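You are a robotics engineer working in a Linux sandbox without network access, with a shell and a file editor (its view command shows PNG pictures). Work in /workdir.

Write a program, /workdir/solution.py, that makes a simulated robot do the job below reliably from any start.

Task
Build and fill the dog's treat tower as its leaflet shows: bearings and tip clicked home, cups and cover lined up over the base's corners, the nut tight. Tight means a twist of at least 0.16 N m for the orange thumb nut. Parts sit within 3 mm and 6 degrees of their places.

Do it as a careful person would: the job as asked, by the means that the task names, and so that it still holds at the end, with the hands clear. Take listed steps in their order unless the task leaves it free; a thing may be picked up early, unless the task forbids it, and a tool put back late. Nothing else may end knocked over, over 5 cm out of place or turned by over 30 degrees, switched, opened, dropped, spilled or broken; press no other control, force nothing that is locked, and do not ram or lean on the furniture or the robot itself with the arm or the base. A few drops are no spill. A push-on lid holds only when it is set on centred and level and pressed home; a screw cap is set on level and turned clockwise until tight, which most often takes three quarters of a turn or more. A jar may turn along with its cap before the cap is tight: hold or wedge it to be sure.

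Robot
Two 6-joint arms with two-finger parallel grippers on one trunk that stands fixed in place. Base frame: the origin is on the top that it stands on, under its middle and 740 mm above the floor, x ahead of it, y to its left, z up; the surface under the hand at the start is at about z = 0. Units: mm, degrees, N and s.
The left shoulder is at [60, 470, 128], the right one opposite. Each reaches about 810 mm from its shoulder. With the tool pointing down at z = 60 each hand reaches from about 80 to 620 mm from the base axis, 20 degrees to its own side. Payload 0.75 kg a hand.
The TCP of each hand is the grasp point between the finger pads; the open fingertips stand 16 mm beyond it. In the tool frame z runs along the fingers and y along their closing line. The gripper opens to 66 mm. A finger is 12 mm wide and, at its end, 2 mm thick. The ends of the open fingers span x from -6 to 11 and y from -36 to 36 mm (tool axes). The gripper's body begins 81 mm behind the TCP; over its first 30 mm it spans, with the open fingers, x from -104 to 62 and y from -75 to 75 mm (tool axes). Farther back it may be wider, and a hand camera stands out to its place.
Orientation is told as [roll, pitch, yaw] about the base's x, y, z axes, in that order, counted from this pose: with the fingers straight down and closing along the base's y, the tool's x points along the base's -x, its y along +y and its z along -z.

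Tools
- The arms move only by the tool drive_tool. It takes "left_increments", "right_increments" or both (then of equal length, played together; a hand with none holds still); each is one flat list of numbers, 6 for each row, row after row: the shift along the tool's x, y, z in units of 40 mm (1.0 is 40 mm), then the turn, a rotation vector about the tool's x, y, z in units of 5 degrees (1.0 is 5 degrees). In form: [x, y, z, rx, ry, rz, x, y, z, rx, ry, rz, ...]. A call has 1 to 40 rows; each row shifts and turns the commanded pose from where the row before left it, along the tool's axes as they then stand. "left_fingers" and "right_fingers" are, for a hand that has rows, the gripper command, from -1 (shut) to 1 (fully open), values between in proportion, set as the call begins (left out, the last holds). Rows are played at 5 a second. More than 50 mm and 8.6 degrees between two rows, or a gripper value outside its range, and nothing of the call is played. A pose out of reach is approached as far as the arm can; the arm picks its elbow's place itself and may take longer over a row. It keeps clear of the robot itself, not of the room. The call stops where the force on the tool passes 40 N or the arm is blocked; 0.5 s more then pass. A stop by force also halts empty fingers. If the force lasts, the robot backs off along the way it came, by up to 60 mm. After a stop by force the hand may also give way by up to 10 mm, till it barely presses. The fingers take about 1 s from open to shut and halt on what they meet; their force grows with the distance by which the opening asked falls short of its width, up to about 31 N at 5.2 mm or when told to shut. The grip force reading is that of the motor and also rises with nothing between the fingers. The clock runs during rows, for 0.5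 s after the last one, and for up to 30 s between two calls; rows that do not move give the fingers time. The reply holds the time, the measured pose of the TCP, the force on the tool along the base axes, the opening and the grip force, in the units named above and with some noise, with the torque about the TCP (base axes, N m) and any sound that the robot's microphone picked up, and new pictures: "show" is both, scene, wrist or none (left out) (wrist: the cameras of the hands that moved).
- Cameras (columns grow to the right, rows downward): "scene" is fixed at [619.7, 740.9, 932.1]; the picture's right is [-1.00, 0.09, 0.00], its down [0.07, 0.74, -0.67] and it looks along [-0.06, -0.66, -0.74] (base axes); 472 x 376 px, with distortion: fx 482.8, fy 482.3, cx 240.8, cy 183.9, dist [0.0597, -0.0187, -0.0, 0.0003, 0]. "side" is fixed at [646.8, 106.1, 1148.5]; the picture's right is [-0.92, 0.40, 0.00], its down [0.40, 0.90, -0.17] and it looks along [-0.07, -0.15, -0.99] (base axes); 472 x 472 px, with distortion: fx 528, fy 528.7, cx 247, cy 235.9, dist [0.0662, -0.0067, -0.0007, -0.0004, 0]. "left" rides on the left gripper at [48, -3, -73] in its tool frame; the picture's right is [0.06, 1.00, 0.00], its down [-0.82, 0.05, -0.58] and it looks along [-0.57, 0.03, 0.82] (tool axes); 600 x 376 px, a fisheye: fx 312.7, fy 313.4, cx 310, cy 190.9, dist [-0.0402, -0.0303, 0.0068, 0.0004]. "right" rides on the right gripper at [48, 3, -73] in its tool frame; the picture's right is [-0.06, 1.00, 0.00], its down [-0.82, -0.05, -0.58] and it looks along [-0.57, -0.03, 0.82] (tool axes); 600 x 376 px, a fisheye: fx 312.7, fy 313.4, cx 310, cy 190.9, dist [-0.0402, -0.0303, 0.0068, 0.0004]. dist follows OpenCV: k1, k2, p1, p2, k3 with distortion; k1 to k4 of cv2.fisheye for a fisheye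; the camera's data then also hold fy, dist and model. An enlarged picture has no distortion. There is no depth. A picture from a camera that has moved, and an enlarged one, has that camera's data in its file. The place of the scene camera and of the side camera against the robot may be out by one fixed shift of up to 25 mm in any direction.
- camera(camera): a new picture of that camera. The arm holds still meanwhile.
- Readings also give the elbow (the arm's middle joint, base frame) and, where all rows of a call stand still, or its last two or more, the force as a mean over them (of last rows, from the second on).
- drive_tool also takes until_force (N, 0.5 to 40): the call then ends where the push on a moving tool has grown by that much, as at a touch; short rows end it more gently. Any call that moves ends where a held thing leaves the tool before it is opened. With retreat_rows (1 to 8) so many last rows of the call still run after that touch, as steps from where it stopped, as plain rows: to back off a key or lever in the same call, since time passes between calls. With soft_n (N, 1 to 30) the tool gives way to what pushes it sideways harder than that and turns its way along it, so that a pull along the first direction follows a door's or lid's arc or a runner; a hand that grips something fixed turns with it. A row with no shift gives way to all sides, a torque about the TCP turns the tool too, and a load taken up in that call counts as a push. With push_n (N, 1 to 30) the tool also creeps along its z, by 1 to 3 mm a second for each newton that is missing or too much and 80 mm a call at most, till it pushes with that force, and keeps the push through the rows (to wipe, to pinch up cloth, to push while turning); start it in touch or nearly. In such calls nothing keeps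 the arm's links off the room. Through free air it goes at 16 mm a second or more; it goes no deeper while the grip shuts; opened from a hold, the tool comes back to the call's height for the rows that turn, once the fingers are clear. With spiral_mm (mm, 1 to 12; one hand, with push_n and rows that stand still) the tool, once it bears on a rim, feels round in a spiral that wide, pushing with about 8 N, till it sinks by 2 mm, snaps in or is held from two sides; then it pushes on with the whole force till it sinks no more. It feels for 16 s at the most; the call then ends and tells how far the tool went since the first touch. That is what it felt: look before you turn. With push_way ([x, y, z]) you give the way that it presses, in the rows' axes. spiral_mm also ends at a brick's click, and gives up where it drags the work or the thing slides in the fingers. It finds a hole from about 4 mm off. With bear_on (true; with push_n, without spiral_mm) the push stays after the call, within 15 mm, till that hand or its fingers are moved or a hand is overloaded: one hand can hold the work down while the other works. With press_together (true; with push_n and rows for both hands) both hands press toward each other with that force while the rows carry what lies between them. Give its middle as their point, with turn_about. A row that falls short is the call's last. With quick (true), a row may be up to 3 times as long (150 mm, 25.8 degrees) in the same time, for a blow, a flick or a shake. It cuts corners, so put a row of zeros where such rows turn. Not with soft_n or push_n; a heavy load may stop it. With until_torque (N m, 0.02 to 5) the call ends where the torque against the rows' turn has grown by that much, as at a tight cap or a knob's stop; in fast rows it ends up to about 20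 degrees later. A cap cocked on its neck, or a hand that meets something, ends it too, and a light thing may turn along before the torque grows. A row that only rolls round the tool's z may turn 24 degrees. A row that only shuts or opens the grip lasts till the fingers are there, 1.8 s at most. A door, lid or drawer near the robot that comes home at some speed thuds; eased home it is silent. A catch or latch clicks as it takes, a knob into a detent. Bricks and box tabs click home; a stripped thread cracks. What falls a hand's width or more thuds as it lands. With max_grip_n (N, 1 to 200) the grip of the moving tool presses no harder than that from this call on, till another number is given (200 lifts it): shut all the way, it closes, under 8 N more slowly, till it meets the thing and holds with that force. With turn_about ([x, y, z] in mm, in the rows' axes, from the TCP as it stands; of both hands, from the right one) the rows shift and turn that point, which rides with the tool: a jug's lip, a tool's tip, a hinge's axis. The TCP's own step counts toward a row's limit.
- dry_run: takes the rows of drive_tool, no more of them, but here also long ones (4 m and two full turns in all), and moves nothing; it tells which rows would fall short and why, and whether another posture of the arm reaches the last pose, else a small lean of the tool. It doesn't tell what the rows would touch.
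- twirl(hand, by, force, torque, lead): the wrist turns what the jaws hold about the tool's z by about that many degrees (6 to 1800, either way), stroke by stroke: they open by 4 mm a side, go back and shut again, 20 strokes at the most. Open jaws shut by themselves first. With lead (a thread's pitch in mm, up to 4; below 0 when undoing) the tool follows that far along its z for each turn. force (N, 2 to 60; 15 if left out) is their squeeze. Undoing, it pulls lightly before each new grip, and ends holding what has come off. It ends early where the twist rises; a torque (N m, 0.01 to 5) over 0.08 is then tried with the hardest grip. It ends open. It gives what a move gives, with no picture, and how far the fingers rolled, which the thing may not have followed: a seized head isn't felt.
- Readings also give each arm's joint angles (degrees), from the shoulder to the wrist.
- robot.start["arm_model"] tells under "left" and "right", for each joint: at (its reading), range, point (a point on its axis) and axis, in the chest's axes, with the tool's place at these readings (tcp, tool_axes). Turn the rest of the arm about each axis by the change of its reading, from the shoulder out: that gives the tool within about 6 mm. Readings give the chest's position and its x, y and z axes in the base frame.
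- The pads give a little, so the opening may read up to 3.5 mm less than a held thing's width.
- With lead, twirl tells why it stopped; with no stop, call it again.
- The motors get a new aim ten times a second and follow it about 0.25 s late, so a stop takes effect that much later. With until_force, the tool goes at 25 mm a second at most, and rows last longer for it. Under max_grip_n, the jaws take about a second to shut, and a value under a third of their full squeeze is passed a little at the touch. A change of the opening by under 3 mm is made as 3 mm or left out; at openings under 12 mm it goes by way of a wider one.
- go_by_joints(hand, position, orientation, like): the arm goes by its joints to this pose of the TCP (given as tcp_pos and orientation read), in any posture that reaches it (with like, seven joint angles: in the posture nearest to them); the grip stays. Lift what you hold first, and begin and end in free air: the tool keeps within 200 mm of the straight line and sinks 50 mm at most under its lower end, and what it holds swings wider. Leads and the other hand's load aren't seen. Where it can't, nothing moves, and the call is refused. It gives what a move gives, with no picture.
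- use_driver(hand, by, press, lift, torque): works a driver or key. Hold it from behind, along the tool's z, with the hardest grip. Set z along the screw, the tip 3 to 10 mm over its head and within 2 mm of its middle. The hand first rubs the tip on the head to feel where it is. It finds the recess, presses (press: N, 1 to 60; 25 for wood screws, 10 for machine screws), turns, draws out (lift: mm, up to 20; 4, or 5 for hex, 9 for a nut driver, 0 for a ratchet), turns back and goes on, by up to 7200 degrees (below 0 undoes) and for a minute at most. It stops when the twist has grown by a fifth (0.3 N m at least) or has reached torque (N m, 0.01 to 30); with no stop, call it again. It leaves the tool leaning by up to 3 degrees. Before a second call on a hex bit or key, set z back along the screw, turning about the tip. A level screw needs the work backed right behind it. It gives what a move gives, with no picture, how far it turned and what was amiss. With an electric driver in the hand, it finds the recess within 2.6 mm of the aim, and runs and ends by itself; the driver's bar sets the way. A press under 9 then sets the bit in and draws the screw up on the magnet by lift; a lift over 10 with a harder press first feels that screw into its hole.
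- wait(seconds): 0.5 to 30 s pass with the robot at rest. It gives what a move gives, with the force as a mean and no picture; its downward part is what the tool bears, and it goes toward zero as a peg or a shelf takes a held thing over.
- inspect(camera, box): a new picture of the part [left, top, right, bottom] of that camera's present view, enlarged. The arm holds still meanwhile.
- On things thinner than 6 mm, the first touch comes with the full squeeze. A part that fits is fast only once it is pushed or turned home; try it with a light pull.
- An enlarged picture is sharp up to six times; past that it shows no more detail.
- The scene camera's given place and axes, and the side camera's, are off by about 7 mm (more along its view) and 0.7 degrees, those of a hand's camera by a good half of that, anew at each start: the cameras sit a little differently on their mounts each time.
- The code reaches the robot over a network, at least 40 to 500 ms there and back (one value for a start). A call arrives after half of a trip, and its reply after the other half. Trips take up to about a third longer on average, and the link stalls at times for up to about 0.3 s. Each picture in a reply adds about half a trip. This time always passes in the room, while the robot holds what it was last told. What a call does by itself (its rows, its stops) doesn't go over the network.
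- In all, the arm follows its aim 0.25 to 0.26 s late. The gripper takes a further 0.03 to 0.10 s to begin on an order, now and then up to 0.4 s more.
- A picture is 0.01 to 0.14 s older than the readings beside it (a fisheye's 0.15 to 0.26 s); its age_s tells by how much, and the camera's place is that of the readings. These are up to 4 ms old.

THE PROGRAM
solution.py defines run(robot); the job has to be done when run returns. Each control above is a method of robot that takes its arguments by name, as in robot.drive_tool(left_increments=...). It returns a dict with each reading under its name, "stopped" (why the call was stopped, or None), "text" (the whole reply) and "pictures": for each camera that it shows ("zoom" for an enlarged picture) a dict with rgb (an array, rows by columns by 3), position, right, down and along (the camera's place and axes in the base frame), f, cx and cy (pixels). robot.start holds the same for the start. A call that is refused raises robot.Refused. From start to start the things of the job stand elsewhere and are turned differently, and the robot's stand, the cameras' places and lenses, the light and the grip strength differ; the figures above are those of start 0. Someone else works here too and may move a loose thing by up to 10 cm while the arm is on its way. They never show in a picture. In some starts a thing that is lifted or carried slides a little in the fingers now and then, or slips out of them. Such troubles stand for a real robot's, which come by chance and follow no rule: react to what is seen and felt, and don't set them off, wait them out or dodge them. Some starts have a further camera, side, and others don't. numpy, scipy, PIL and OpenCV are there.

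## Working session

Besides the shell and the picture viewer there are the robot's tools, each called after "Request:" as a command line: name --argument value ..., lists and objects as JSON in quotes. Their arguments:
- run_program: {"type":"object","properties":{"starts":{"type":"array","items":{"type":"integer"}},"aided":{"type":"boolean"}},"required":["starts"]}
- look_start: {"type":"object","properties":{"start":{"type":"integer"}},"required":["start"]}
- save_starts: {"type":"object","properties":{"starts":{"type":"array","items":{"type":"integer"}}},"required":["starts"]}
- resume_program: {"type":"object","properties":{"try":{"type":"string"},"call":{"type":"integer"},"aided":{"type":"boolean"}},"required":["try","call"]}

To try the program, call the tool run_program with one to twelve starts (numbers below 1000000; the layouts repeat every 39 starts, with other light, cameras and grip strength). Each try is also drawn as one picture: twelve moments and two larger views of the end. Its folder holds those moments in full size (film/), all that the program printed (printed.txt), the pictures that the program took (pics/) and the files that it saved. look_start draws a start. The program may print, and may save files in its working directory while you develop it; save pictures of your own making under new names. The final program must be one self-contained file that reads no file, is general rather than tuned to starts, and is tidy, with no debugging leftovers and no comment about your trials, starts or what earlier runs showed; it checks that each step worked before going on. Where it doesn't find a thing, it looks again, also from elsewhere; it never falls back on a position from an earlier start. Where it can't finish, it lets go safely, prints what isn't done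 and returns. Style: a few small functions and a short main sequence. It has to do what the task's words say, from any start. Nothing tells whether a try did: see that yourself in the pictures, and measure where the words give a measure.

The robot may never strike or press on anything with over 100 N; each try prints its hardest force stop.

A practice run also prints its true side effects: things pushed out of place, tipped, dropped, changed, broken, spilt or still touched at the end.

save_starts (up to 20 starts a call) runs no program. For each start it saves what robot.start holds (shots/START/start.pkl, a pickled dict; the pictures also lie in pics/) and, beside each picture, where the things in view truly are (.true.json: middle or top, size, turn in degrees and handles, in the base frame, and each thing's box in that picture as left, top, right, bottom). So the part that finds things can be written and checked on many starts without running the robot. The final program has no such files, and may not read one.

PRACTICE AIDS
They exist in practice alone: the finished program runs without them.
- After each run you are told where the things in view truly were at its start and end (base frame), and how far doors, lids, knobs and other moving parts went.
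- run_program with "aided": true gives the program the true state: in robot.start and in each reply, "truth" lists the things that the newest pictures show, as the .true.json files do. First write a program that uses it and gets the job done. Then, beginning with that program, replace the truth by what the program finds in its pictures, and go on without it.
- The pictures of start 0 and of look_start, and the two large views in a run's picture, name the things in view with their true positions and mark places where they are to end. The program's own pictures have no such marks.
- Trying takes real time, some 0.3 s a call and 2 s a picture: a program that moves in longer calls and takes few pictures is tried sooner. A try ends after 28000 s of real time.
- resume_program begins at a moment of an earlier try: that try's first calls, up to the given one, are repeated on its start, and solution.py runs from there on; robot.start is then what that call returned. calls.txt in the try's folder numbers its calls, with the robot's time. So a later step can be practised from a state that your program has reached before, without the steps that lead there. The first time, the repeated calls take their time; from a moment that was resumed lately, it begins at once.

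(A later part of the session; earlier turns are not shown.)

```bash
cd /workdir && sed -n 931,1400p solution.py
```

```text
    ways = np.vstack([ring(1, 0)[::2], UP]).T
    spread = points @ ways
    return min((spread - (solid @ ways).max(0)).max(1).min() for solid in solids + [apply(bench.base.T, drum(4, 0, ROD))])


def free_grasp(bench, arm, part):
    """The grasp of a loose part, swung outward and leant as far as it takes to reach it and to leave the hand room."""
    def room(change):
        T = grasp_of(arm, part, *change)
        return min(6, clearance(bench, part, apply(T, hand_points(arm.width)))) if arm.reaches(lifted(T, 40)) else -np.inf

    return grasp_of(arm, part, *max(((swing, lean) for swing in range(0, 61, 10) for lean in (0, 5, 9)), key=room))


def sight(bench, arm, part):
    """Takes a close look at a loose part and puts it where the hand sees it. Tells whether it is there."""
    view = bench.hand_view(arm, outline_of([part], 15))
    guesses = [Part(part.kind, best_match(view, part.kind, T, 12, 10)[1]) for T in ways_to_lie(part)]
    for guess in guesses:
        fallen, lobed = guess is not guesses[0], part.kind in LOBED
        guess.doubt = (4, 4, 2, 5, 5, 5) if fallen and lobed else (4, 4, 1, 0, 0, 5 * lobed)
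        guess.score = fit([(view, guess.shape, guess)], (5, 3, 2, 1.5, 1, 0.7))[0] * (0.8 if fallen else 1)
    seen = max(guesses, key=lambda guess: guess.score)
    there = seen.score > 0.25 and not mistaken(view, seen)
    part.T = seen.T if there else part.T
    return there


def grip(arm, part, goal):
    """Comes down on a part from just above it and takes hold. Tells whether that worked."""
    (spot, width, force, _), opening = GRIPS[part.kind], arm.width
    arm.move(lifted(goal, 15), goal, pace=6)
    arm.span = arm.fingers(0, force, 7)
    if not 0.7 * width < arm.span < width + 2:
        arm.fingers(opening)
        arm.move(lifted(goal, 40), pace=10)
        return False
    arm.hold = inv(arm.T) @ part.T
    arm.hold[1, 3] -= apply(arm.hold, spot)[1]
    return True


def pick(bench, arm, part):
    """Lifts a loose part. Tells whether it is in the hand."""
    arm.fingers(GRIPS[part.kind][1] + 14)
    arm.travel(lifted(free_grasp(bench, arm, part), 40))
    arm.reset()
    if not (sight(bench, arm, part) and grip(arm, part, free_grasp(bench, arm, part))):
        return False
    arm.source = part.T
    arm.move(lifted(arm.T, LOW - part.T[2, 3]), pace=8)
    return True


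def overlean(arm, T):
    """By how many degrees the hand would have to lean too far to have the held part at T."""
    return max(0, np.degrees(np.arccos(-(T @ inv(arm.hold))[2, 2])) - MOST_LEAN)


def holding(arm, T):
    """The tool's frame that has the held part at T, though tilted if it has turned far in the fingers."""
    tilt = np.radians(overlean(arm, T)) * (T @ inv(arm.hold))[:3, 1]
    return nudged(T, np.r_[0, 0, 0, tilt]) @ inv(arm.hold)


def carry(bench, arm, part, T):
    """Takes the held part low over the board to the tower's side, then up and across to T; high if the way isn't free."""
    gate = apply(bench.base.T, (85 + part.shape.radius) * turn("z", 110 if arm.side > 0 else -65)[:, 0])
    path = [holding(arm, frame((*gate[:2], z), turn("z", yaw_of(T)))) for z in (LOW, T[2, 3])] + [holding(arm, T)]
    load = np.vstack([hand_points(arm.width), apply(arm.hold, np.vstack(part.shape.solids)[::6])])
    swept = [apply(nudged(arm.T, step), load) for step in np.linspace(0, gap(arm.T, path[0]), 10)]
    if clearance(bench, part, np.vstack(swept)) > 2:
        arm.move(*path, pace=25)
    else:
        arm.travel(path[-1])
    arm.reset()


def let_go(arm, spread=8):
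    arm.hold = None
    arm.fingers(arm.width + spread, still=4)


def put_back(arm):
    """Sets the held part down where it was picked up."""
    arm.travel(holding(arm, lifted(arm.source, 20)))
    arm.move(holding(arm, arm.source), pace=4)
    let_go(arm)


def thread(bench, arm, part):
    """Brings the held part over the rod's end and starts it down the rod. Tells whether it went on."""
    end, (dip, enough) = on_rod(bench, arm, part, ROD), DIPS[part.kind]
    carry(bench, arm, part, lifted(end, 10))
    align(bench, arm, part)
    for attempt in range(6):
        for height in (10, 4, -dip)[attempt == 0:]:
            arm.move(holding(arm, lifted(end, height)), pace=3)
        if align(bench, arm, part) and height_of(bench, part.T) < ROD - enough:
            return True
        if overlean(arm, end) > 12:
            break
    put_back(arm)
    return False


def lower(bench, arm, part, height, twist=0):
    """Slides the held part down the rod. Where it binds, the hand eases back and measures again."""
    binds, goal = 0, None
    while goal != height and binds < 3:
        goal = max(height, height_of(bench, arm.T @ arm.hold) - 12)
        arm.move(holding(arm, on_rod(bench, arm, part, goal, twist)), pace=4)
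        if height_of(bench, arm.T @ arm.hold) > goal + 5:
            binds, goal = binds + 1, None
            arm.move(lifted(arm.T, 3), pace=2)
            align(bench, arm, part)


def set_down(bench, arm, part, height):
    """Lowers a part that is on the rod, if the hand still has it, and lets it go."""
    with suppress(Slipped, Trouble):
        if arm.hold is not None:
            lower(bench, arm, part, height + 7)
            if part.kind in LOBED:
                align(bench, arm, part)
            lower(bench, arm, part, height)
    let_go(arm)


def withdraw(bench, arm):
    arm.move(lifted(arm.T, 12), pace=6)
    watch(bench, arm)


def bear_down(arm, T):
    """Pushes down ever harder, along the upright through T, till something snaps in."""
    for force in (10, 15, 20, 25, 30, 34, 38):
        if arm.clicked or not arm.push(arm.solve(lifted(T, (arm.T - T)[2, 3]), arm.q), force, still=3):
            break
    arm.relax()


def press_home(bench, arm, part, width):
    """Presses a part on the rod with the fingers' corners, this far apart, till it has clicked home."""
    top = pinching(apply(bench.base.T, (0, 0, part.home + outline_of([Part(part.kind, np.eye(4))])[:, 2].max())),
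                   arm.heading_to(bench.base.middle), 40)
    for _ in range(3):
        if not arm.clicked:
            arm.travel(lifted(top, 14))
            arm.fingers(width)
            arm.move(lifted(top, -1), pace=3)
            bear_down(arm, top)
        withdraw(bench, arm)
        if find_on_rod(bench, part) and height_of(bench, part.T) < part.home + (2 if arm.clicked else 0.5):
            print(f"the {part.kind} {'has clicked' if arm.clicked else 'lies'} home at {height_of(bench, part.T):.1f} mm")
            return
        arm.clicked = False
    raise Trouble(f"the {part.kind} doesn't click home")


def next_turn(bench, layers, twist, leeway):
    """The lowest layer that isn't right down at this twist, with that twist; first any above it that are in the way."""
    for level, part in enumerate(layers):
        if abs(wrapped(twist_of(bench, part) - twist, 120)) > leeway or height_of(bench, part.T) > part.home + 2:
            return next_turn(bench, layers[level + 1:], twist_of(bench, part), 8) or (part, twist)
    return None


def out_of_line(bench, leeway):
    """Looks at the tower. Returns the layer that has to be turned first and where to, or None if all are in line."""
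    layers = [part for part in bench.tower[1:] if part.kind in LOBED]
    for arm in bench.arms[::-1]:
        watch(bench, arm)
    if not find_on_rod(bench, layers[-1]):
        raise Trouble(f"the {layers[-1].kind} part is not to be seen on the rod")
    return next_turn(bench, layers, 0, leeway)


def turn_layer(bench, arm, part, twist):
    """Takes a layer on the rod, lays it right down and turns it toward this twist, as far as the wrist allows."""
    goal = grasp_of(arm, part)
    now = yaw_of(inv(bench.base.T) @ part.T)
    way = np.clip(twist - now, -45, 45)
    arm.fingers(OPEN if part.kind in TIERS else 30)
    arm.travel(lifted(goal, 40))
    arm.reset()
    with suppress(Slipped):
        if grip(arm, part, goal):
            for step in np.linspace(0, way, int(abs(way) / 8) + 2)[1:]:
                lower(bench, arm, part, part.home, now + step)
    let_go(arm)
    withdraw(bench, arm)


def line_up(bench, leeway=2):
    """Lays the tiers and the cover right down and over the base's corners."""
    for _ in range(12):
        wrong = out_of_line(bench, leeway)
        if not wrong:
            return
        turn_layer(bench, bench.right, *wrong)
    raise Trouble("the layers don't lie right down and in line")


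def at_nut(bench, arm, height, swing):
    """The tool's frame for turning the nut, held high enough to keep the fingers off the cover's hub."""
    return pinching(apply(bench.base.T, (0, 0, height + 6)), arm.heading_to(bench.base.middle) + swing, 43)


def stroke_of(bench, arm):
    """The swings between which the hand works the nut: from short of the leaflet to short of a stretched arm."""
    return 22, next((swing for swing in range(-48, -18, 2) if arm.reaches(at_nut(bench, arm, NUT + 5, swing), 8)), -18)


def swing_round(bench, arm, height, start, end, rise=0):
    """Swings the hand about the rod, risen by so much, and ends with the fingers at the nut. Returns its twist in N m."""
    swings = np.linspace(start, end, int(abs(end - start) / 8) + 2)[1:]
    path = [at_nut(bench, arm, height + rise, swing) for swing in swings] + [at_nut(bench, arm, height, end)] * (rise > 0)
    arm.move(*path, pace=36, still=3)
    return arm.reply[arm.name + "_torque"][2]


def tighten(bench, arm, nut):
    """Runs the nut down, stroke by stroke, with a grip that slips before the thread could strip. Returns its twist."""
    arm.fingers(44)
    arm.travel(at_nut(bench, arm, height_of(bench, nut.T), 0))
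    (first, last), idle, near_seat, swing = stroke_of(bench, arm), [], 0, 0
    for stroke in range(70):
        if stroke % 4 == 0 and not find_on_rod(bench, nut):
            break
        height = max(nut.home, height_of(bench, nut.T) - PITCH * (first - last) / 360 * (stroke % 4))
        near_seat += height < nut.home + 1
        swing_round(bench, arm, height, swing, first, rise=6)
        arm.reset()
        arm.fingers(0, 26 if near_seat < 12 else 200, 6)
        for start, swing in pairwise(np.linspace(first, last, 8 if near_seat else 2)):
            twist = swing_round(bench, arm, height, start, swing)
            friction = np.median(idle or [0.1])
            if near_seat and twist > friction + TIGHT:
                let_go(arm, 14)
                withdraw(bench, arm)
                return twist - friction
        idle += [twist] * (not near_seat)
        arm.fingers(44)
    raise Trouble("the nut doesn't come tight")


def loosen(bench, arm):
    """Undoes the nut by two strokes, which frees the tiers."""
    first, last = stroke_of(bench, arm)
    arm.fingers(44)
    arm.travel(at_nut(bench, arm, NUT, first))
    for _ in range(2):
        swing_round(bench, arm, NUT, first, last, rise=6)
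        arm.reset()
        arm.fingers(0, 200, 6)
        swing_round(bench, arm, NUT, last, first)
        arm.fingers(44)
    withdraw(bench, arm)


def settle(arm, goal):
    """Comes down on the goal over again, till the fingers come to rest close to it."""
    target = goal
    for leeway in np.linspace(0.6, 1.5, 7):
        arm.move(lifted(target, 8), target, pace=3)
        miss = apply(arm.T, PINCH) - apply(goal, PINCH)
        if norm(miss * (1, 1, 0.6)) < leeway:
            return
        target = nudged(target, np.r_[-0.3 * np.clip(miss, -2, 2), 0, 0, 0])


def drop_in(bench, arm, part, cup):
    """Lowers the held treat into a cup, as far as the fingers allow, and lets it go. Tells whether it lies there.

    Behind the rod the fingers come down astride it, and the hand leans more to spare its reach and to clear the rod's end."""
    place = apply(cup, (0, 0, RIM - 2.5))
    heading, lean, height, tilt = arm.heading_to(place), GRIPS[part.kind][3], place[2] + 7, 0
    if abs(wrapped(yaw_of(cup) - heading)) < 45:
        heading, lean, height, tilt = yaw_of(cup), 54 if place[2] < BOARD + ROD - 70 else lean, BOARD + ROD + 14, 8
    carry(bench, arm, part, frame((*place[:2], height), turn("ZY", heading, -tilt)))
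    align(bench, arm, part)
    goal = pinching(place, heading, lean)
    x, y, z = apply(cup, part.shape.middle + (FLOOR + FALL) * UP) - apply(goal @ arm.hold, part.shape.middle)
    goal[:3, 3] += x, y, np.clip(z, -1.5, 0.5)
    settle(arm, goal)
    let_go(arm, 4)
    arm.move(arm.raised(arm.T), pace=20)
    return find_in_cup(bench, part, cup)


# ---------------------------------------------------------------- the leaflet's steps

def relocate(bench, arm, part):
    """Looks for a part round where it was last known, then all over the board."""
    bench.loose.remove(part)
    view = bench.look(arm, (*part.middle[:2], BOARD), 0, 8, 250)
    found = bench.spot(arm, [view], [part.kind]) or bench.search(arm, [part.kind])
    if not found:
        raise Trouble(f"the {part.kind} part is not to be found")
    bench.loose += found


def deliver(bench, arm, kind, home, bring, arrived):
    """Fetches a part of this kind to the tower, over again if it is missed or slips. Returns the part."""
    for _ in range(6):
        parts = [part for part in bench.loose if part.kind == kind] or bench.search(arm, [kind])
        if not parts:
            break
        part = min(parts, key=lambda part: norm(part.middle - bench.base.middle))
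        bench.loose += [part] * (part not in bench.loose)
        part.home, arm.clicked = home, False
        watch(bench, arm.other)
        try:
            done = pick(bench, arm, part) and bring(part)
        except Slipped as slip:
            watch(bench, arm)
            done = arrived(part)
            part.T = part.T if done else slip.args[0]
        if done:
            bench.loose.remove(part)
            return part
        relocate(bench, arm, part)
    raise Trouble(f"the {kind} part can't be brought to the tower")


def mount(bench, arm, kind, home):
    part = deliver(bench, arm, kind, home, lambda part: thread(bench, arm, part), lambda part: find_on_rod(bench, part))
    bench.tower.append(part)
    return part


def add_layer(bench, kind, home):
    set_down(bench, bench.right, mount(bench, bench.right, kind, home), home - 1)
    withdraw(bench, bench.right)
    line_up(bench)


def add_bearing(bench, home):
    bearing = mount(bench, bench.left, "bearing", home)
    set_down(bench, bench.left, bearing, home + 6.5)
    press_home(bench, bench.left, bearing, 14)


def fill_cup(bench, kind, tier, corner):
    def cup():
        return tier.T @ frame(axes=turn("z", corner)) @ frame((CUP, 0, 0))

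    deliver(bench, bench.left, kind, None, lambda part: drop_in(bench, bench.left, part, cup()),
            lambda part: find_in_cup(bench, part, cup()))


def add_treats(bench, kind):
    tier = [part for part in bench.tower if part.kind in TIERS][-1]
    for corner in (-60, 60, 180):
        fill_cup(bench, kind, tier, corner)
    line_up(bench)


def add_nut(bench):
    nut = mount(bench, bench.left, "nut", NUT)
    set_down(bench, bench.left, nut, NUT + 9)
    for _ in range(3):
        twist = tighten(bench, bench.left, nut)
        if not out_of_line(bench, 3.5):
            print(f"the nut holds a twist of {twist:.2f} N m")
            return
        loosen(bench, bench.left)
        line_up(bench)
    raise Trouble("the cups don't stay lined up under the nut")


def add_tip(bench):
    arm = bench.left
    tip = mount(bench, arm, "tip", CAP)
    with suppress(Slipped):
        if arm.hold is not None:
            bear_down(arm, holding(arm, on_rod(bench, arm, tip, CAP)))
    let_go(arm)
    press_home(bench, arm, tip, 0)
    line_up(bench, 4.5)


def leaflet():
    """The steps in the leaflet's order, each with its name."""
    steps = [("finding the parts", Bench.survey)]
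    for level, (tier, treat) in enumerate(zip(TIERS, TREATS)):
        home = BASE_TOP + level * TIER_PITCH
        steps += [(f"{tier} tier", add_layer, tier, home), (f"{tier} tier's bearing", add_bearing, home + SEAT),
                  (f"{treat} treats", add_treats, treat)]
    return steps + [("cover", add_layer, "cover", COVER), ("nut", add_nut), ("tip", add_tip)]


def stand_clear(bench):
    """Puts down whatever is still held and takes both hands away."""
    for arm in bench.arms:
        with suppress(Trouble, Slipped, bench.robot.Refused):
            if arm.hold is not None:
                put_back(arm)
        with suppress(Trouble, bench.robot.Refused):
            let_go(arm)
            arm.park()


def run(robot):
    bench, steps = Bench(robot), leaflet()
    try:
        while steps:
            _, step, *details = steps[0]
            step(bench, *details)
            steps.pop(0)
        print("the tower is built and filled")
    except (Trouble, Slipped, robot.Refused, np.linalg.LinAlgError) as trouble:
        print(f"stopped: {trouble}. Not done:", ", ".join(name for name, *_ in steps))
    finally:
        stand_clear(bench)
```

Request:
run_program --starts '[3200,3201,3202,3203,3204,3205,3206,3207,3208,3209,3210,3211]'

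```text
start 3200: the program ran to its end; ended at 1539 s after 935 calls; force stops 0; side effects: none; picture: runs/058_start3200/film.png
truly, at the start (base frame, mm): cup tier middle [601.0, -170.0, 19.0], turned 90.0 degrees; liver treat middle [625.0, 195.0, 17.0], turned 90.0 degrees; liver treat middle [570.0, 255.0, 17.0], turned 140.0 degrees; liver treat middle [515.0, 315.0, 17.0], turned -170.0 degrees; cup tier middle [455.0, -315.0, 19.0], turned 90.0 degrees; spinach treat middle [570.0, 195.0, 17.0], turned 115.0 degrees; spinach treat middle [515.0, 255.0, 17.0], turned 165.0 degrees; spinach treat middle [625.0, 315.0, 17.0], turned -145.0 degrees; cup tier middle [601.0, -315.0, 19.0], turned 90.0 degrees; oat treat middle [515.0, 195.0, 17.0], turned 140.0 degrees; oat treat middle [625.0, 255.0, 17.0], turned -170.0 degrees; oat treat middle [570.0, 315.0, 17.0], turned -120.0 degrees; treat tower cover middle [455.0, -170.0, 17.0], turned 90.0 degrees; skate bearing middle [430.0, 180.0, 19.0], turned 90.0 degrees; skate bearing middle [430.0, 240.0, 19.0], turned 90.0 degrees; skate bearing middle [430.0, 300.0, 19.0], turned 90.0 degrees
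truly, at the end (base frame, mm): cup tier middle [494.0, -9.0, 31.0], turned 90.0 degrees; liver treat middle [529.0, -50.0, 32.0], turned 54.0 degrees; liver treat middle [529.0, 32.0, 32.0], turned 135.0 degrees; liver treat middle [457.0, -9.0, 32.0], turned -169.0 degrees; cup tier middle [494.0, -9.0, 52.0], turned 91.0 degrees; spinach treat middle [528.0, -52.0, 53.0], turned 96.0 degrees; spinach treat middle [529.0, 31.0, 53.0], turned 179.0 degrees; spinach treat middle [458.0, -9.0, 53.0], turned -171.0 degrees; cup tier middle [493.0, -9.0, 73.0], turned 89.0 degrees; oat treat middle [529.0, -51.0, 74.0], turned 134.0 degrees; oat treat middle [528.0, 33.0, 74.0], turned 178.0 degrees; oat treat middle [457.0, -8.0, 74.0], turned -130.0 degrees; treat tower cover middle [493.0, -9.0, 92.0], turned 90.0 degrees; skate bearing middle [506.0, -9.0, 39.0], turned 114.0 degrees; skate bearing middle [506.0, -9.0, 60.0], turned 104.0 degrees; skate bearing middle [505.0, -9.0, 81.0], turned 98.0 degrees
the bearing has clicked home at 25.9 mm
the bearing has clicked home at 47.2 mm
the bearing has clicked home at 68.1 mm
the nut holds a twist of 0.33 N m
the tip has clicked home at 102.1 mm
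the tower is built and filled

start 3201: the program ran to its end; ended at 1523 s after 909 calls; force stops 0; side effects: none; picture: runs/058_start3201/film.png
truly, at the start (base frame, mm): cup tier middle [601.0, -170.0, 19.0], turned 90.0 degrees; liver treat middle [625.0, 195.0, 17.0], turned 90.0 degrees; liver treat middle [570.0, 255.0, 17.0], turned 140.0 degrees; liver treat middle [515.0, 315.0, 17.0], turned -170.0 degrees; cup tier middle [455.0, -315.0, 19.0], turned 90.0 degrees; spinach treat middle [570.0, 195.0, 17.0], turned 115.0 degrees; spinach treat middle [515.0, 255.0, 17.0], turned 165.0 degrees; spinach treat middle [625.0, 315.0, 17.0], turned -145.0 degrees; cup tier middle [601.0, -315.0, 19.0], turned 90.0 degrees; oat treat middle [515.0, 195.0, 17.0], turned 140.0 degrees; oat treat middle [625.0, 255.0, 17.0], turned -170.0 degrees; oat treat middle [570.0, 315.0, 17.0], turned -120.0 degrees; treat tower cover middle [455.0, -170.0, 17.0], turned 90.0 degrees; skate bearing middle [430.0, 180.0, 19.0], turned 90.0 degrees; skate bearing middle [430.0, 240.0, 19.0], turned 90.0 degrees; skate bearing middle [430.0, 300.0, 19.0], turned 90.0 degrees
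truly, at the end (base frame, mm): cup tier middle [493.0, -9.0, 31.0], turned 90.0 degrees; liver treat middle [529.0, -51.0, 32.0], turned 56.0 degrees; liver treat middle [529.0, 32.0, 32.0], turned 137.0 degrees; liver treat middle [456.0, -9.0, 32.0], turned -166.0 degrees; cup tier middle [493.0, -9.0, 52.0], turned 89.0 degrees; spinach treat middle [529.0, -51.0, 53.0], turned 94.0 degrees; spinach treat middle [530.0, 31.0, 53.0], turned 176.0 degrees; spinach treat middle [456.0, -7.0, 53.0], turned -174.0 degrees; cup tier middle [493.0, -9.0, 73.0], turned 90.0 degrees; oat treat middle [530.0, -51.0, 74.0], turned 134.0 degrees; oat treat middle [529.0, 31.0, 74.0], turned 173.0 degrees; oat treat middle [457.0, -9.0, 74.0], turned -130.0 degrees; treat tower cover middle [493.0, -9.0, 92.0], turned 91.0 degrees; skate bearing middle [505.0, -9.0, 39.0], turned 117.0 degrees; skate bearing middle [505.0, -9.0, 60.0], turned 111.0 degrees; skate bearing middle [505.0, -9.0, 81.0], turned 98.0 degrees
the bearing has clicked home at 26.0 mm
the bearing has clicked home at 47.2 mm
the bearing has clicked home at 68.2 mm
the nut holds a twist of 0.37 N m
the tip has clicked home at 102.1 mm
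the tower is built and filled

start 3202: the program ran to its end; ended at 1351 s after 904 calls; force stops 0; side effects: none; picture: runs/058_start3202/film.png
truly, at the start (base frame, mm): cup tier middle [601.0, -170.0, 19.0], turned 90.0 degrees; liver treat middle [625.0, 195.0, 17.0], turned 90.0 degrees; liver treat middle [570.0, 255.0, 17.0], turned 140.0 degrees; liver treat middle [515.0, 315.0, 17.0], turned -170.0 degrees; cup tier middle [455.0, -315.0, 19.0], turned 90.0 degrees; spinach treat middle [570.0, 195.0, 17.0], turned 115.0 degrees; spinach treat middle [515.0, 255.0, 17.0], turned 165.0 degrees; spinach treat middle [625.0, 315.0, 17.0], turned -145.0 degrees; cup tier middle [601.0, -315.0, 19.0], turned 90.0 degrees; oat treat middle [515.0, 195.0, 17.0], turned 140.0 degrees; oat treat middle [625.0, 255.0, 17.0], turned -170.0 degrees; oat treat middle [570.0, 315.0, 17.0], turned -120.0 degrees; treat tower cover middle [455.0, -170.0, 17.0], turned 90.0 degrees; skate bearing middle [430.0, 180.0, 19.0], turned 90.0 degrees; skate bearing middle [430.0, 240.0, 19.0], turned 90.0 degrees; skate bearing middle [430.0, 300.0, 19.0], turned 90.0 degrees
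truly, at the end (base frame, mm): cup tier middle [493.0, -9.0, 31.0], turned 89.0 degrees; liver treat middle [528.0, -52.0, 32.0], turned 46.0 degrees; liver treat middle [528.0, 32.0, 32.0], turned 135.0 degrees; liver treat middle [456.0, -8.0, 32.0], turned -167.0 degrees; cup tier middle [493.0, -9.0, 52.0], turned 89.0 degrees; spinach treat middle [527.0, -52.0, 53.0], turned 92.0 degrees; spinach treat middle [530.0, 32.0, 53.0], turned 178.0 degrees; spinach treat middle [456.0, -8.0, 53.0], turned -178.0 degrees; cup tier middle [493.0, -9.0, 73.0], turned 89.0 degrees; oat treat middle [527.0, -53.0, 74.0], turned 133.0 degrees; oat treat middle [529.0, 33.0, 74.0], turned 171.0 degrees; oat treat middle [456.0, -8.0, 74.0], turned -132.0 degrees; treat tower cover middle [493.0, -9.0, 92.0], turned 89.0 degrees; skate bearing middle [505.0, -9.0, 39.0], turned 118.0 degrees; skate bearing middle [505.0, -9.0, 60.0], turned 109.0 degrees; skate bearing middle [505.0, -9.0, 81.0], turned 95.0 degrees
the bearing has clicked home at 26.0 mm
the bearing has clicked home at 47.2 mm
the bearing has clicked home at 68.4 mm
the nut holds a twist of 0.32 N m
the tip has clicked home at 102.5 mm
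the tower is built and filled

start 3203: the program ran to its end; ended at 1444 s after 969 calls; force stops 0; side effects: none; picture: runs/058_start3203/film.png
truly, at the start (base frame, mm): cup tier middle [601.0, -170.0, 19.0], turned 90.0 degrees; liver treat middle [625.0, 195.0, 17.0], turned 90.0 degrees; liver treat middle [570.0, 255.0, 17.0], turned 140.0 degrees; liver treat middle [515.0, 315.0, 17.0], turned -170.0 degrees; cup tier middle [455.0, -315.0, 19.0], turned 90.0 degrees; spinach treat middle [570.0, 195.0, 17.0], turned 115.0 degrees; spinach treat middle [515.0, 255.0, 17.0], turned 165.0 degrees; spinach treat middle [625.0, 315.0, 17.0], turned -145.0 degrees; cup tier middle [601.0, -315.0, 19.0], turned 90.0 degrees; oat treat middle [515.0, 195.0, 17.0], turned 140.0 degrees; oat treat middle [625.0, 255.0, 17.0], turned -170.0 degrees; oat treat middle [570.0, 315.0, 17.0], turned -120.0 degrees; treat tower cover middle [455.0, -170.0, 17.0], turned 90.0 degrees; skate bearing middle [430.0, 180.0, 19.0], turned 90.0 degrees; skate bearing middle [430.0, 240.0, 19.0], turned 90.0 degrees; skate bearing middle [430.0, 300.0, 19.0], turned 90.0 degrees
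truly, at the end (base frame, mm): cup tier middle [493.0, -9.0, 31.0], turned 89.0 degrees; liver treat middle [528.0, -51.0, 32.0], turned 52.0 degrees; liver treat middle [529.0, 31.0, 32.0], turned 145.0 degrees; liver treat middle [456.0, -9.0, 32.0], turned -168.0 degrees; cup tier middle [493.0, -9.0, 52.0], turned 89.0 degrees; spinach treat middle [528.0, -51.0, 53.0], turned 96.0 degrees; spinach treat middle [528.0, 32.0, 53.0], turned -180.0 degrees; spinach treat middle [456.0, -8.0, 53.0], turned -170.0 degrees; cup tier middle [493.0, -10.0, 73.0], turned 90.0 degrees; oat treat middle [528.0, -52.0, 74.0], turned 135.0 degrees; oat treat middle [526.0, 32.0, 74.0], turned 175.0 degrees; oat treat middle [454.0, -9.0, 74.0], turned -127.0 degrees; treat tower cover middle [493.0, -10.0, 92.0], turned 90.0 degrees; skate bearing middle [505.0, -9.0, 39.0], turned 117.0 degrees; skate bearing middle [505.0, -9.0, 60.0], turned 105.0 degrees; skate bearing middle [505.0, -10.0, 81.0], turned 98.0 degrees
the bearing has clicked home at 26.0 mm
the bearing has clicked home at 47.2 mm
the bearing has clicked home at 68.3 mm
the nut holds a twist of 0.36 N m
the tip has clicked home at 102.2 mm
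the tower is built and filled

start 3204: the program ran to its end; ended at 1740 s after 942 calls; force stops 0; side effects: none; picture: runs/058_start3204/film.png
truly, at the start (base frame, mm): cup tier middle [601.0, -170.0, 19.0], turned 90.0 degrees; liver treat middle [625.0, 195.0, 17.0], turned 90.0 degrees; liver treat middle [570.0, 255.0, 17.0], turned 140.0 degrees; liver treat middle [515.0, 315.0, 17.0], turned -170.0 degrees; cup tier middle [455.0, -315.0, 19.0], turned 90.0 degrees; spinach treat middle [570.0, 195.0, 17.0], turned 115.0 degrees; spinach treat middle [515.0, 255.0, 17.0], turned 165.0 degrees; spinach treat middle [625.0, 315.0, 17.0], turned -145.0 degrees; cup tier middle [601.0, -315.0, 19.0], turned 90.0 degrees; oat treat middle [515.0, 195.0, 17.0], turned 140.0 degrees; oat treat middle [625.0, 255.0, 17.0], turned -170.0 degrees; oat treat middle [570.0, 315.0, 17.0], turned -120.0 degrees; treat tower cover middle [455.0, -170.0, 17.0], turned 90.0 degrees; skate bearing middle [430.0, 180.0, 19.0], turned 90.0 degrees; skate bearing middle [430.0, 240.0, 19.0], turned 90.0 degrees; skate bearing middle [430.0, 300.0, 19.0], turned 90.0 degrees
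truly, at the end (base frame, mm): cup tier middle [492.0, -9.0, 31.0], turned 88.0 degrees; liver treat middle [528.0, -52.0, 32.0], turned 56.0 degrees; liver treat middle [529.0, 31.0, 32.0], turned 139.0 degrees; liver treat middle [456.0, -8.0, 32.0], turned -167.0 degrees; cup tier middle [492.0, -9.0, 52.0], turned 88.0 degrees; spinach treat middle [528.0, -51.0, 53.0], turned 98.0 degrees; spinach treat middle [528.0, 32.0, 53.0], turned -179.0 degrees; spinach treat middle [456.0, -6.0, 53.0], turned -170.0 degrees; cup tier middle [492.0, -9.0, 73.0], turned 87.0 degrees; oat treat middle [526.0, -52.0, 74.0], turned 134.0 degrees; oat treat middle [529.0, 31.0, 74.0], turned 174.0 degrees; oat treat middle [456.0, -7.0, 74.0], turned -129.0 degrees; treat tower cover middle [492.0, -9.0, 92.0], turned 89.0 degrees; skate bearing middle [504.0, -9.0, 39.0], turned 115.0 degrees; skate bearing middle [504.0, -9.0, 60.0], turned 105.0 degrees; skate bearing middle [504.0, -9.0, 81.0], turned 95.0 degrees
the bearing has clicked home at 26.0 mm
the bearing has clicked home at 47.0 mm
the bearing has clicked home at 68.2 mm
the nut holds a twist of 0.27 N m
the tip has clicked home at 102.0 mm
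the tower is built and filled

start 3205: the program ran to its end; ended at 1376 s after 942 calls; force stops 0; side effects: none; picture: runs/058_start3205/film.png
truly, at the start (base frame, mm): cup tier middle [601.0, -170.0, 19.0], turned 90.0 degrees; liver treat middle [625.0, 195.0, 17.0], turned 90.0 degrees; liver treat middle [570.0, 255.0, 17.0], turned 140.0 degrees; liver treat middle [515.0, 315.0, 17.0], turned -170.0 degrees; cup tier middle [455.0, -315.0, 19.0], turned 90.0 degrees; spinach treat middle [570.0, 195.0, 17.0], turned 115.0 degrees; spinach treat middle [515.0, 255.0, 17.0], turned 165.0 degrees; spinach treat middle [625.0, 315.0, 17.0], turned -145.0 degrees; cup tier middle [601.0, -315.0, 19.0], turned 90.0 degrees; oat treat middle [515.0, 195.0, 17.0], turned 140.0 degrees; oat treat middle [625.0, 255.0, 17.0], turned -170.0 degrees; oat treat middle [570.0, 315.0, 17.0], turned -120.0 degrees; treat tower cover middle [455.0, -170.0, 17.0], turned 90.0 degrees; skate bearing middle [430.0, 180.0, 19.0], turned 90.0 degrees; skate bearing middle [430.0, 240.0, 19.0], turned 90.0 degrees; skate bearing middle [430.0, 300.0, 19.0], turned 90.0 degrees
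truly, at the end (base frame, mm): cup tier middle [493.0, -9.0, 31.0], turned 89.0 degrees; liver treat middle [528.0, -51.0, 32.0], turned 60.0 degrees; liver treat middle [529.0, 31.0, 32.0], turned 135.0 degrees; liver treat middle [457.0, -10.0, 32.0], turned -166.0 degrees; cup tier middle [493.0, -9.0, 52.0], turned 89.0 degrees; spinach treat middle [528.0, -52.0, 53.0], turned 96.0 degrees; spinach treat middle [529.0, 31.0, 53.0], turned 176.0 degrees; spinach treat middle [457.0, -9.0, 53.0], turned -171.0 degrees; cup tier middle [493.0, -10.0, 73.0], turned 91.0 degrees; oat treat middle [531.0, -51.0, 74.0], turned 136.0 degrees; oat treat middle [527.0, 33.0, 74.0], turned 173.0 degrees; oat treat middle [458.0, -10.0, 74.0], turned -129.0 degrees; treat tower cover middle [493.0, -10.0, 92.0], turned 91.0 degrees; skate bearing middle [505.0, -9.0, 39.0], turned 127.0 degrees; skate bearing middle [505.0, -9.0, 60.0], turned 112.0 degrees; skate bearing middle [505.0, -9.0, 81.0], turned 104.0 degrees
the bearing has clicked home at 26.0 mm
the bearing has clicked home at 47.2 mm
the bearing has clicked home at 68.3 mm
the nut holds a twist of 0.26 N m
the tip has clicked home at 102.2 mm
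the tower is built and filled

start 3206: the program ran to its end; ended at 1864 s after 967 calls; force stops 0; side effects: none; picture: runs/058_start3206/film.png
truly, at the start (base frame, mm): cup tier middle [601.0, -170.0, 19.0], turned 90.0 degrees; liver treat middle [625.0, 195.0, 17.0], turned 90.0 degrees; liver treat middle [570.0, 255.0, 17.0], turned 140.0 degrees; liver treat middle [515.0, 315.0, 17.0], turned -170.0 degrees; cup tier middle [455.0, -315.0, 19.0], turned 90.0 degrees; spinach treat middle [570.0, 195.0, 17.0], turned 115.0 degrees; spinach treat middle [515.0, 255.0, 17.0], turned 165.0 degrees; spinach treat middle [625.0, 315.0, 17.0], turned -145.0 degrees; cup tier middle [601.0, -315.0, 19.0], turned 90.0 degrees; oat treat middle [515.0, 195.0, 17.0], turned 140.0 degrees; oat treat middle [625.0, 255.0, 17.0], turned -170.0 degrees; oat treat middle [570.0, 315.0, 17.0], turned -120.0 degrees; treat tower cover middle [455.0, -170.0, 17.0], turned 90.0 degrees; skate bearing middle [430.0, 180.0, 19.0], turned 90.0 degrees; skate bearing middle [430.0, 240.0, 19.0], turned 90.0 degrees; skate bearing middle [430.0, 300.0, 19.0], turned 90.0 degrees
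truly, at the end (base frame, mm): cup tier middle [493.0, -9.0, 31.0], turned 89.0 degrees; liver treat middle [529.0, -51.0, 32.0], turned 55.0 degrees; liver treat middle [529.0, 32.0, 32.0], turned 134.0 degrees; liver treat middle [457.0, -9.0, 32.0], turned -167.0 degrees; cup tier middle [493.0, -9.0, 52.0], turned 90.0 degrees; spinach treat middle [530.0, -52.0, 53.0], turned 93.0 degrees; spinach treat middle [530.0, 32.0, 53.0], turned 174.0 degrees; spinach treat middle [457.0, -9.0, 53.0], turned -175.0 degrees; cup tier middle [493.0, -8.0, 73.0], turned 88.0 degrees; oat treat middle [530.0, -51.0, 74.0], turned 133.0 degrees; oat treat middle [529.0, 33.0, 74.0], turned 166.0 degrees; oat treat middle [458.0, -7.0, 74.0], turned -131.0 degrees; treat tower cover middle [493.0, -9.0, 92.0], turned 90.0 degrees; skate bearing middle [505.0, -9.0, 39.0], turned 128.0 degrees; skate bearing middle [505.0, -9.0, 60.0], turned 107.0 degrees; skate bearing middle [505.0, -9.0, 81.0], turned 96.0 degrees
the bearing has clicked home at 25.9 mm
the bearing has clicked home at 47.1 mm
the bearing has clicked home at 68.2 mm
the nut holds a twist of 0.43 N m
the tip has clicked home at 101.9 mm
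the tower is built and filled

start 3207: the program ran to its end; ended at 1457 s after 949 calls; force stops 0; side effects: none; picture: runs/058_start3207/film.png
truly, at the start (base frame, mm): cup tier middle [601.0, -170.0, 19.0], turned 90.0 degrees; liver treat middle [625.0, 195.0, 17.0], turned 90.0 degrees; liver treat middle [570.0, 255.0, 17.0], turned 140.0 degrees; liver treat middle [515.0, 315.0, 17.0], turned -170.0 degrees; cup tier middle [455.0, -315.0, 19.0], turned 90.0 degrees; spinach treat middle [570.0, 195.0, 17.0], turned 115.0 degrees; spinach treat middle [515.0, 255.0, 17.0], turned 165.0 degrees; spinach treat middle [625.0, 315.0, 17.0], turned -145.0 degrees; cup tier middle [601.0, -315.0, 19.0], turned 90.0 degrees; oat treat middle [515.0, 195.0, 17.0], turned 140.0 degrees; oat treat middle [625.0, 255.0, 17.0], turned -170.0 degrees; oat treat middle [570.0, 315.0, 17.0], turned -120.0 degrees; treat tower cover middle [455.0, -170.0, 17.0], turned 90.0 degrees; skate bearing middle [430.0, 180.0, 19.0], turned 90.0 degrees; skate bearing middle [430.0, 240.0, 19.0], turned 90.0 degrees; skate bearing middle [430.0, 300.0, 19.0], turned 90.0 degrees
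truly, at the end (base frame, mm): cup tier middle [492.0, -9.0, 31.0], turned 88.0 degrees; liver treat middle [527.0, -51.0, 32.0], turned 61.0 degrees; liver treat middle [528.0, 29.0, 32.0], turned 141.0 degrees; liver treat middle [456.0, -9.0, 32.0], turned -167.0 degrees; cup tier middle [492.0, -10.0, 52.0], turned 90.0 degrees; spinach treat middle [532.0, -55.0, 53.0], turned 103.0 degrees; spinach treat middle [528.0, 32.0, 53.0], turned 179.0 degrees; spinach treat middle [455.0, -8.0, 53.0], turned -167.0 degrees; cup tier middle [492.0, -9.0, 73.0], turned 89.0 degrees; oat treat middle [527.0, -53.0, 74.0], turned 135.0 degrees; oat treat middle [530.0, 31.0, 74.0], turned 176.0 degrees; oat treat middle [456.0, -9.0, 74.0], turned -130.0 degrees; treat tower cover middle [492.0, -10.0, 92.0], turned 90.0 degrees; skate bearing middle [504.0, -10.0, 39.0], turned 128.0 degrees; skate bearing middle [504.0, -10.0, 60.0], turned 109.0 degrees; skate bearing middle [504.0, -10.0, 81.0], turned 94.0 degrees
the bearing has clicked home at 26.0 mm
the bearing has clicked home at 47.2 mm
the bearing has clicked home at 68.3 mm
the nut holds a twist of 0.36 N m
the tip has clicked home at 101.8 mm
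the tower is built and filled

start 3208: the program ran to its end; ended at 1624 s after 952 calls; force stops 0; side effects: none; picture: runs/058_start3208/film.png
truly, at the start (base frame, mm): cup tier middle [601.0, -170.0, 19.0], turned 90.0 degrees; liver treat middle [625.0, 195.0, 17.0], turned 90.0 degrees; liver treat middle [570.0, 255.0, 17.0], turned 140.0 degrees; liver treat middle [515.0, 315.0, 17.0], turned -170.0 degrees; cup tier middle [455.0, -315.0, 19.0], turned 90.0 degrees; spinach treat middle [570.0, 195.0, 17.0], turned 115.0 degrees; spinach treat middle [515.0, 255.0, 17.0], turned 165.0 degrees; spinach treat middle [625.0, 315.0, 17.0], turned -145.0 degrees; cup tier middle [601.0, -315.0, 19.0], turned 90.0 degrees; oat treat middle [515.0, 195.0, 17.0], turned 140.0 degrees; oat treat middle [625.0, 255.0, 17.0], turned -170.0 degrees; oat treat middle [570.0, 315.0, 17.0], turned -120.0 degrees; treat tower cover middle [455.0, -170.0, 17.0], turned 90.0 degrees; skate bearing middle [430.0, 180.0, 19.0], turned 90.0 degrees; skate bearing middle [430.0, 240.0, 19.0], turned 90.0 degrees; skate bearing middle [430.0, 300.0, 19.0], turned 90.0 degrees
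truly, at the end (base frame, mm): cup tier middle [493.0, -9.0, 31.0], turned 90.0 degrees; liver treat middle [530.0, -52.0, 32.0], turned 61.0 degrees; liver treat middle [528.0, 32.0, 32.0], turned 136.0 degrees; liver treat middle [457.0, -9.0, 32.0], turned -163.0 degrees; cup tier middle [493.0, -9.0, 52.0], turned 90.0 degrees; spinach treat middle [528.0, -52.0, 53.0], turned 95.0 degrees; spinach treat middle [529.0, 32.0, 53.0], turned 179.0 degrees; spinach treat middle [456.0, -10.0, 53.0], turned -173.0 degrees; cup tier middle [493.0, -9.0, 73.0], turned 90.0 degrees; oat treat middle [528.0, -51.0, 73.0], turned 134.0 degrees; oat treat middle [528.0, 32.0, 73.0], turned 172.0 degrees; oat treat middle [457.0, -8.0, 74.0], turned -131.0 degrees; treat tower cover middle [493.0, -10.0, 92.0], turned 91.0 degrees; skate bearing middle [505.0, -9.0, 39.0], turned 132.0 degrees; skate bearing middle [505.0, -9.0, 60.0], turned 117.0 degrees; skate bearing middle [505.0, -9.0, 81.0], turned 97.0 degrees
the bearing has clicked home at 25.9 mm
the bearing has clicked home at 47.3 mm
the bearing has clicked home at 68.3 mm
the nut holds a twist of 0.34 N m
the tip has clicked home at 102.4 mm
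the tower is built and filled

start 3209: the program ran to its end; ended at 1603 s after 940 calls; force stops 0; side effects: none; picture: runs/058_start3209/film.png
truly, at the start (base frame, mm): cup tier middle [601.0, -170.0, 19.0], turned 90.0 degrees; liver treat middle [625.0, 195.0, 17.0], turned 90.0 degrees; liver treat middle [570.0, 255.0, 17.0], turned 140.0 degrees; liver treat middle [515.0, 315.0, 17.0], turned -170.0 degrees; cup tier middle [455.0, -315.0, 19.0], turned 90.0 degrees; spinach treat middle [570.0, 195.0, 17.0], turned 115.0 degrees; spinach treat middle [515.0, 255.0, 17.0], turned 165.0 degrees; spinach treat middle [625.0, 315.0, 17.0], turned -145.0 degrees; cup tier middle [601.0, -315.0, 19.0], turned 90.0 degrees; oat treat middle [515.0, 195.0, 17.0], turned 140.0 degrees; oat treat middle [625.0, 255.0, 17.0], turned -170.0 degrees; oat treat middle [570.0, 315.0, 17.0], turned -120.0 degrees; treat tower cover middle [455.0, -170.0, 17.0], turned 90.0 degrees; skate bearing middle [430.0, 180.0, 19.0], turned 90.0 degrees; skate bearing middle [430.0, 240.0, 19.0], turned 90.0 degrees; skate bearing middle [430.0, 300.0, 19.0], turned 90.0 degrees
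truly, at the end (base frame, mm): cup tier middle [493.0, -9.0, 31.0], turned 89.0 degrees; liver treat middle [529.0, -52.0, 32.0], turned 50.0 degrees; liver treat middle [529.0, 31.0, 32.0], turned 133.0 degrees; liver treat middle [457.0, -9.0, 32.0], turned -168.0 degrees; cup tier middle [493.0, -9.0, 52.0], turned 89.0 degrees; spinach treat middle [528.0, -52.0, 53.0], turned 91.0 degrees; spinach treat middle [529.0, 32.0, 53.0], turned 175.0 degrees; spinach treat middle [456.0, -9.0, 53.0], turned -174.0 degrees; cup tier middle [493.0, -10.0, 73.0], turned 91.0 degrees; oat treat middle [529.0, -52.0, 74.0], turned 132.0 degrees; oat treat middle [528.0, 30.0, 74.0], turned 170.0 degrees; oat treat middle [458.0, -10.0, 74.0], turned -133.0 degrees; treat tower cover middle [493.0, -9.0, 92.0], turned 90.0 degrees; skate bearing middle [505.0, -10.0, 39.0], turned 120.0 degrees; skate bearing middle [505.0, -9.0, 60.0], turned 112.0 degrees; skate bearing middle [505.0, -9.0, 81.0], turned 95.0 degrees
the bearing has clicked home at 26.0 mm
the bearing has clicked home at 47.1 mm
the bearing has clicked home at 68.3 mm
the nut holds a twist of 0.28 N m
the tip has clicked home at 102.2 mm
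the tower is built and filled

start 3210: the program ran to its end; ended at 1584 s after 935 calls; force stops 0; side effects: none; picture: runs/058_start3210/film.png
truly, at the start (base frame, mm): cup tier middle [601.0, -170.0, 19.0], turned 90.0 degrees; liver treat middle [625.0, 195.0, 17.0], turned 90.0 degrees; liver treat middle [570.0, 255.0, 17.0], turned 140.0 degrees; liver treat middle [515.0, 315.0, 17.0], turned -170.0 degrees; cup tier middle [455.0, -315.0, 19.0], turned 90.0 degrees; spinach treat middle [570.0, 195.0, 17.0], turned 115.0 degrees; spinach treat middle [515.0, 255.0, 17.0], turned 165.0 degrees; spinach treat middle [625.0, 315.0, 17.0], turned -145.0 degrees; cup tier middle [601.0, -315.0, 19.0], turned 90.0 degrees; oat treat middle [515.0, 195.0, 17.0], turned 140.0 degrees; oat treat middle [625.0, 255.0, 17.0], turned -170.0 degrees; oat treat middle [570.0, 315.0, 17.0], turned -120.0 degrees; treat tower cover middle [455.0, -170.0, 17.0], turned 90.0 degrees; skate bearing middle [430.0, 180.0, 19.0], turned 90.0 degrees; skate bearing middle [430.0, 240.0, 19.0], turned 90.0 degrees; skate bearing middle [430.0, 300.0, 19.0], turned 90.0 degrees
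truly, at the end (base frame, mm): cup tier middle [493.0, -9.0, 31.0], turned 90.0 degrees; liver treat middle [530.0, -51.0, 32.0], turned 57.0 degrees; liver treat middle [529.0, 33.0, 32.0], turned 134.0 degrees; liver treat middle [458.0, -9.0, 32.0], turned -169.0 degrees; cup tier middle [493.0, -9.0, 52.0], turned 89.0 degrees; spinach treat middle [529.0, -51.0, 53.0], turned 92.0 degrees; spinach treat middle [529.0, 32.0, 53.0], turned 176.0 degrees; spinach treat middle [457.0, -8.0, 53.0], turned -175.0 degrees; cup tier middle [493.0, -9.0, 73.0], turned 89.0 degrees; oat treat middle [530.0, -51.0, 74.0], turned 132.0 degrees; oat treat middle [529.0, 32.0, 74.0], turned 169.0 degrees; oat treat middle [459.0, -9.0, 74.0], turned -133.0 degrees; treat tower cover middle [493.0, -9.0, 92.0], turned 89.0 degrees; skate bearing middle [505.0, -9.0, 39.0], turned 115.0 degrees; skate bearing middle [505.0, -9.0, 60.0], turned 107.0 degrees; skate bearing middle [505.0, -9.0, 81.0], turned 96.0 degrees
the bearing has clicked home at 26.0 mm
the bearing has clicked home at 47.2 mm
the bearing has clicked home at 68.3 mm
the nut holds a twist of 0.47 N m
the tip has clicked home at 102.4 mm
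the tower is built and filled

start 3211: the program ran to its end; ended at 1319 s after 916 calls; force stops 0; side effects: none; picture: runs/058_start3211/film.png
truly, at the start (base frame, mm): cup tier middle [601.0, -170.0, 19.0], turned 90.0 degrees; liver treat middle [625.0, 195.0, 17.0], turned 90.0 degrees; liver treat middle [570.0, 255.0, 17.0], turned 140.0 degrees; liver treat middle [515.0, 315.0, 17.0], turned -170.0 degrees; cup tier middle [455.0, -315.0, 19.0], turned 90.0 degrees; spinach treat middle [570.0, 195.0, 17.0], turned 115.0 degrees; spinach treat middle [515.0, 255.0, 17.0], turned 165.0 degrees; spinach treat middle [625.0, 315.0, 17.0], turned -145.0 degrees; cup tier middle [601.0, -315.0, 19.0], turned 90.0 degrees; oat treat middle [515.0, 195.0, 17.0], turned 140.0 degrees; oat treat middle [625.0, 255.0, 17.0], turned -170.0 degrees; oat treat middle [570.0, 315.0, 17.0], turned -120.0 degrees; treat tower cover middle [455.0, -170.0, 17.0], turned 90.0 degrees; skate bearing middle [430.0, 180.0, 19.0], turned 90.0 degrees; skate bearing middle [430.0, 240.0, 19.0], turned 90.0 degrees; skate bearing middle [430.0, 300.0, 19.0], turned 90.0 degrees
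truly, at the end (base frame, mm): cup tier middle [493.0, -9.0, 31.0], turned 89.0 degrees; liver treat middle [528.0, -49.0, 32.0], turned 55.0 degrees; liver treat middle [528.0, 32.0, 32.0], turned 134.0 degrees; liver treat middle [457.0, -8.0, 32.0], turned -169.0 degrees; cup tier middle [493.0, -9.0, 52.0], turned 89.0 degrees; spinach treat middle [528.0, -51.0, 53.0], turned 92.0 degrees; spinach treat middle [528.0, 33.0, 53.0], turned 175.0 degrees; spinach treat middle [456.0, -7.0, 53.0], turned -176.0 degrees; cup tier middle [493.0, -9.0, 73.0], turned 90.0 degrees; oat treat middle [530.0, -51.0, 74.0], turned 131.0 degrees; oat treat middle [529.0, 32.0, 74.0], turned 170.0 degrees; oat treat middle [457.0, -8.0, 74.0], turned -132.0 degrees; treat tower cover middle [493.0, -9.0, 92.0], turned 91.0 degrees; skate bearing middle [505.0, -9.0, 39.0], turned 118.0 degrees; skate bearing middle [505.0, -10.0, 60.0], turned 110.0 degrees; skate bearing middle [505.0, -9.0, 81.0], turned 96.0 degrees
the bearing has clicked home at 26.1 mm
the bearing has clicked home at 47.2 mm
the bearing has clicked home at 68.2 mm
the nut holds a twist of 0.32 N m
the tip has clicked home at 102.4 mm
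the tower is built and filled
```

```bash
cd /workdir && cmp solution.py bak/solution_058.py && echo "solution unchanged" && ls runs/058_start3207 && head -c 1500 runs/058_start3207/printed.txt; for d in runs/058_*; do echo $d $(grep -c -i "left the tool" $d/calls.txt) $(grep -c -i "thud" $d/calls.txt) $(grep -c -i "stopped" $d/calls.txt); done; sed -n 1,5p runs/058_start3207/calls.txt | cut -c1-300
```

```text
solution unchanged
calls.txt
film
film.png
pics
printed.txt
solution.py
the bearing has clicked home at 26.0 mm
the bearing has clicked home at 47.2 mm
the bearing has clicked home at 68.3 mm
the nut holds a twist of 0.36 N m
the tip has clicked home at 101.8 mm
the tower is built and filled
runs/058_start3200 0 0 0
runs/058_start3201 0 0 0
runs/058_start3202 0 0 0
runs/058_start3203 0 0 0
runs/058_start3204 0 0 0
runs/058_start3205 0 0 0
runs/058_start3206 0 0 0
runs/058_start3207 0 0 0
runs/058_start3208 0 0 0
runs/058_start3209 0 0 0
runs/058_start3210 0 0 0
runs/058_start3211 0 0 0
1 0.8 s go_by_joints
2 1.7 s go_by_joints
3 5.0 s drive_tool
4 7.7 s drive_tool
5 7.8 s camera
```

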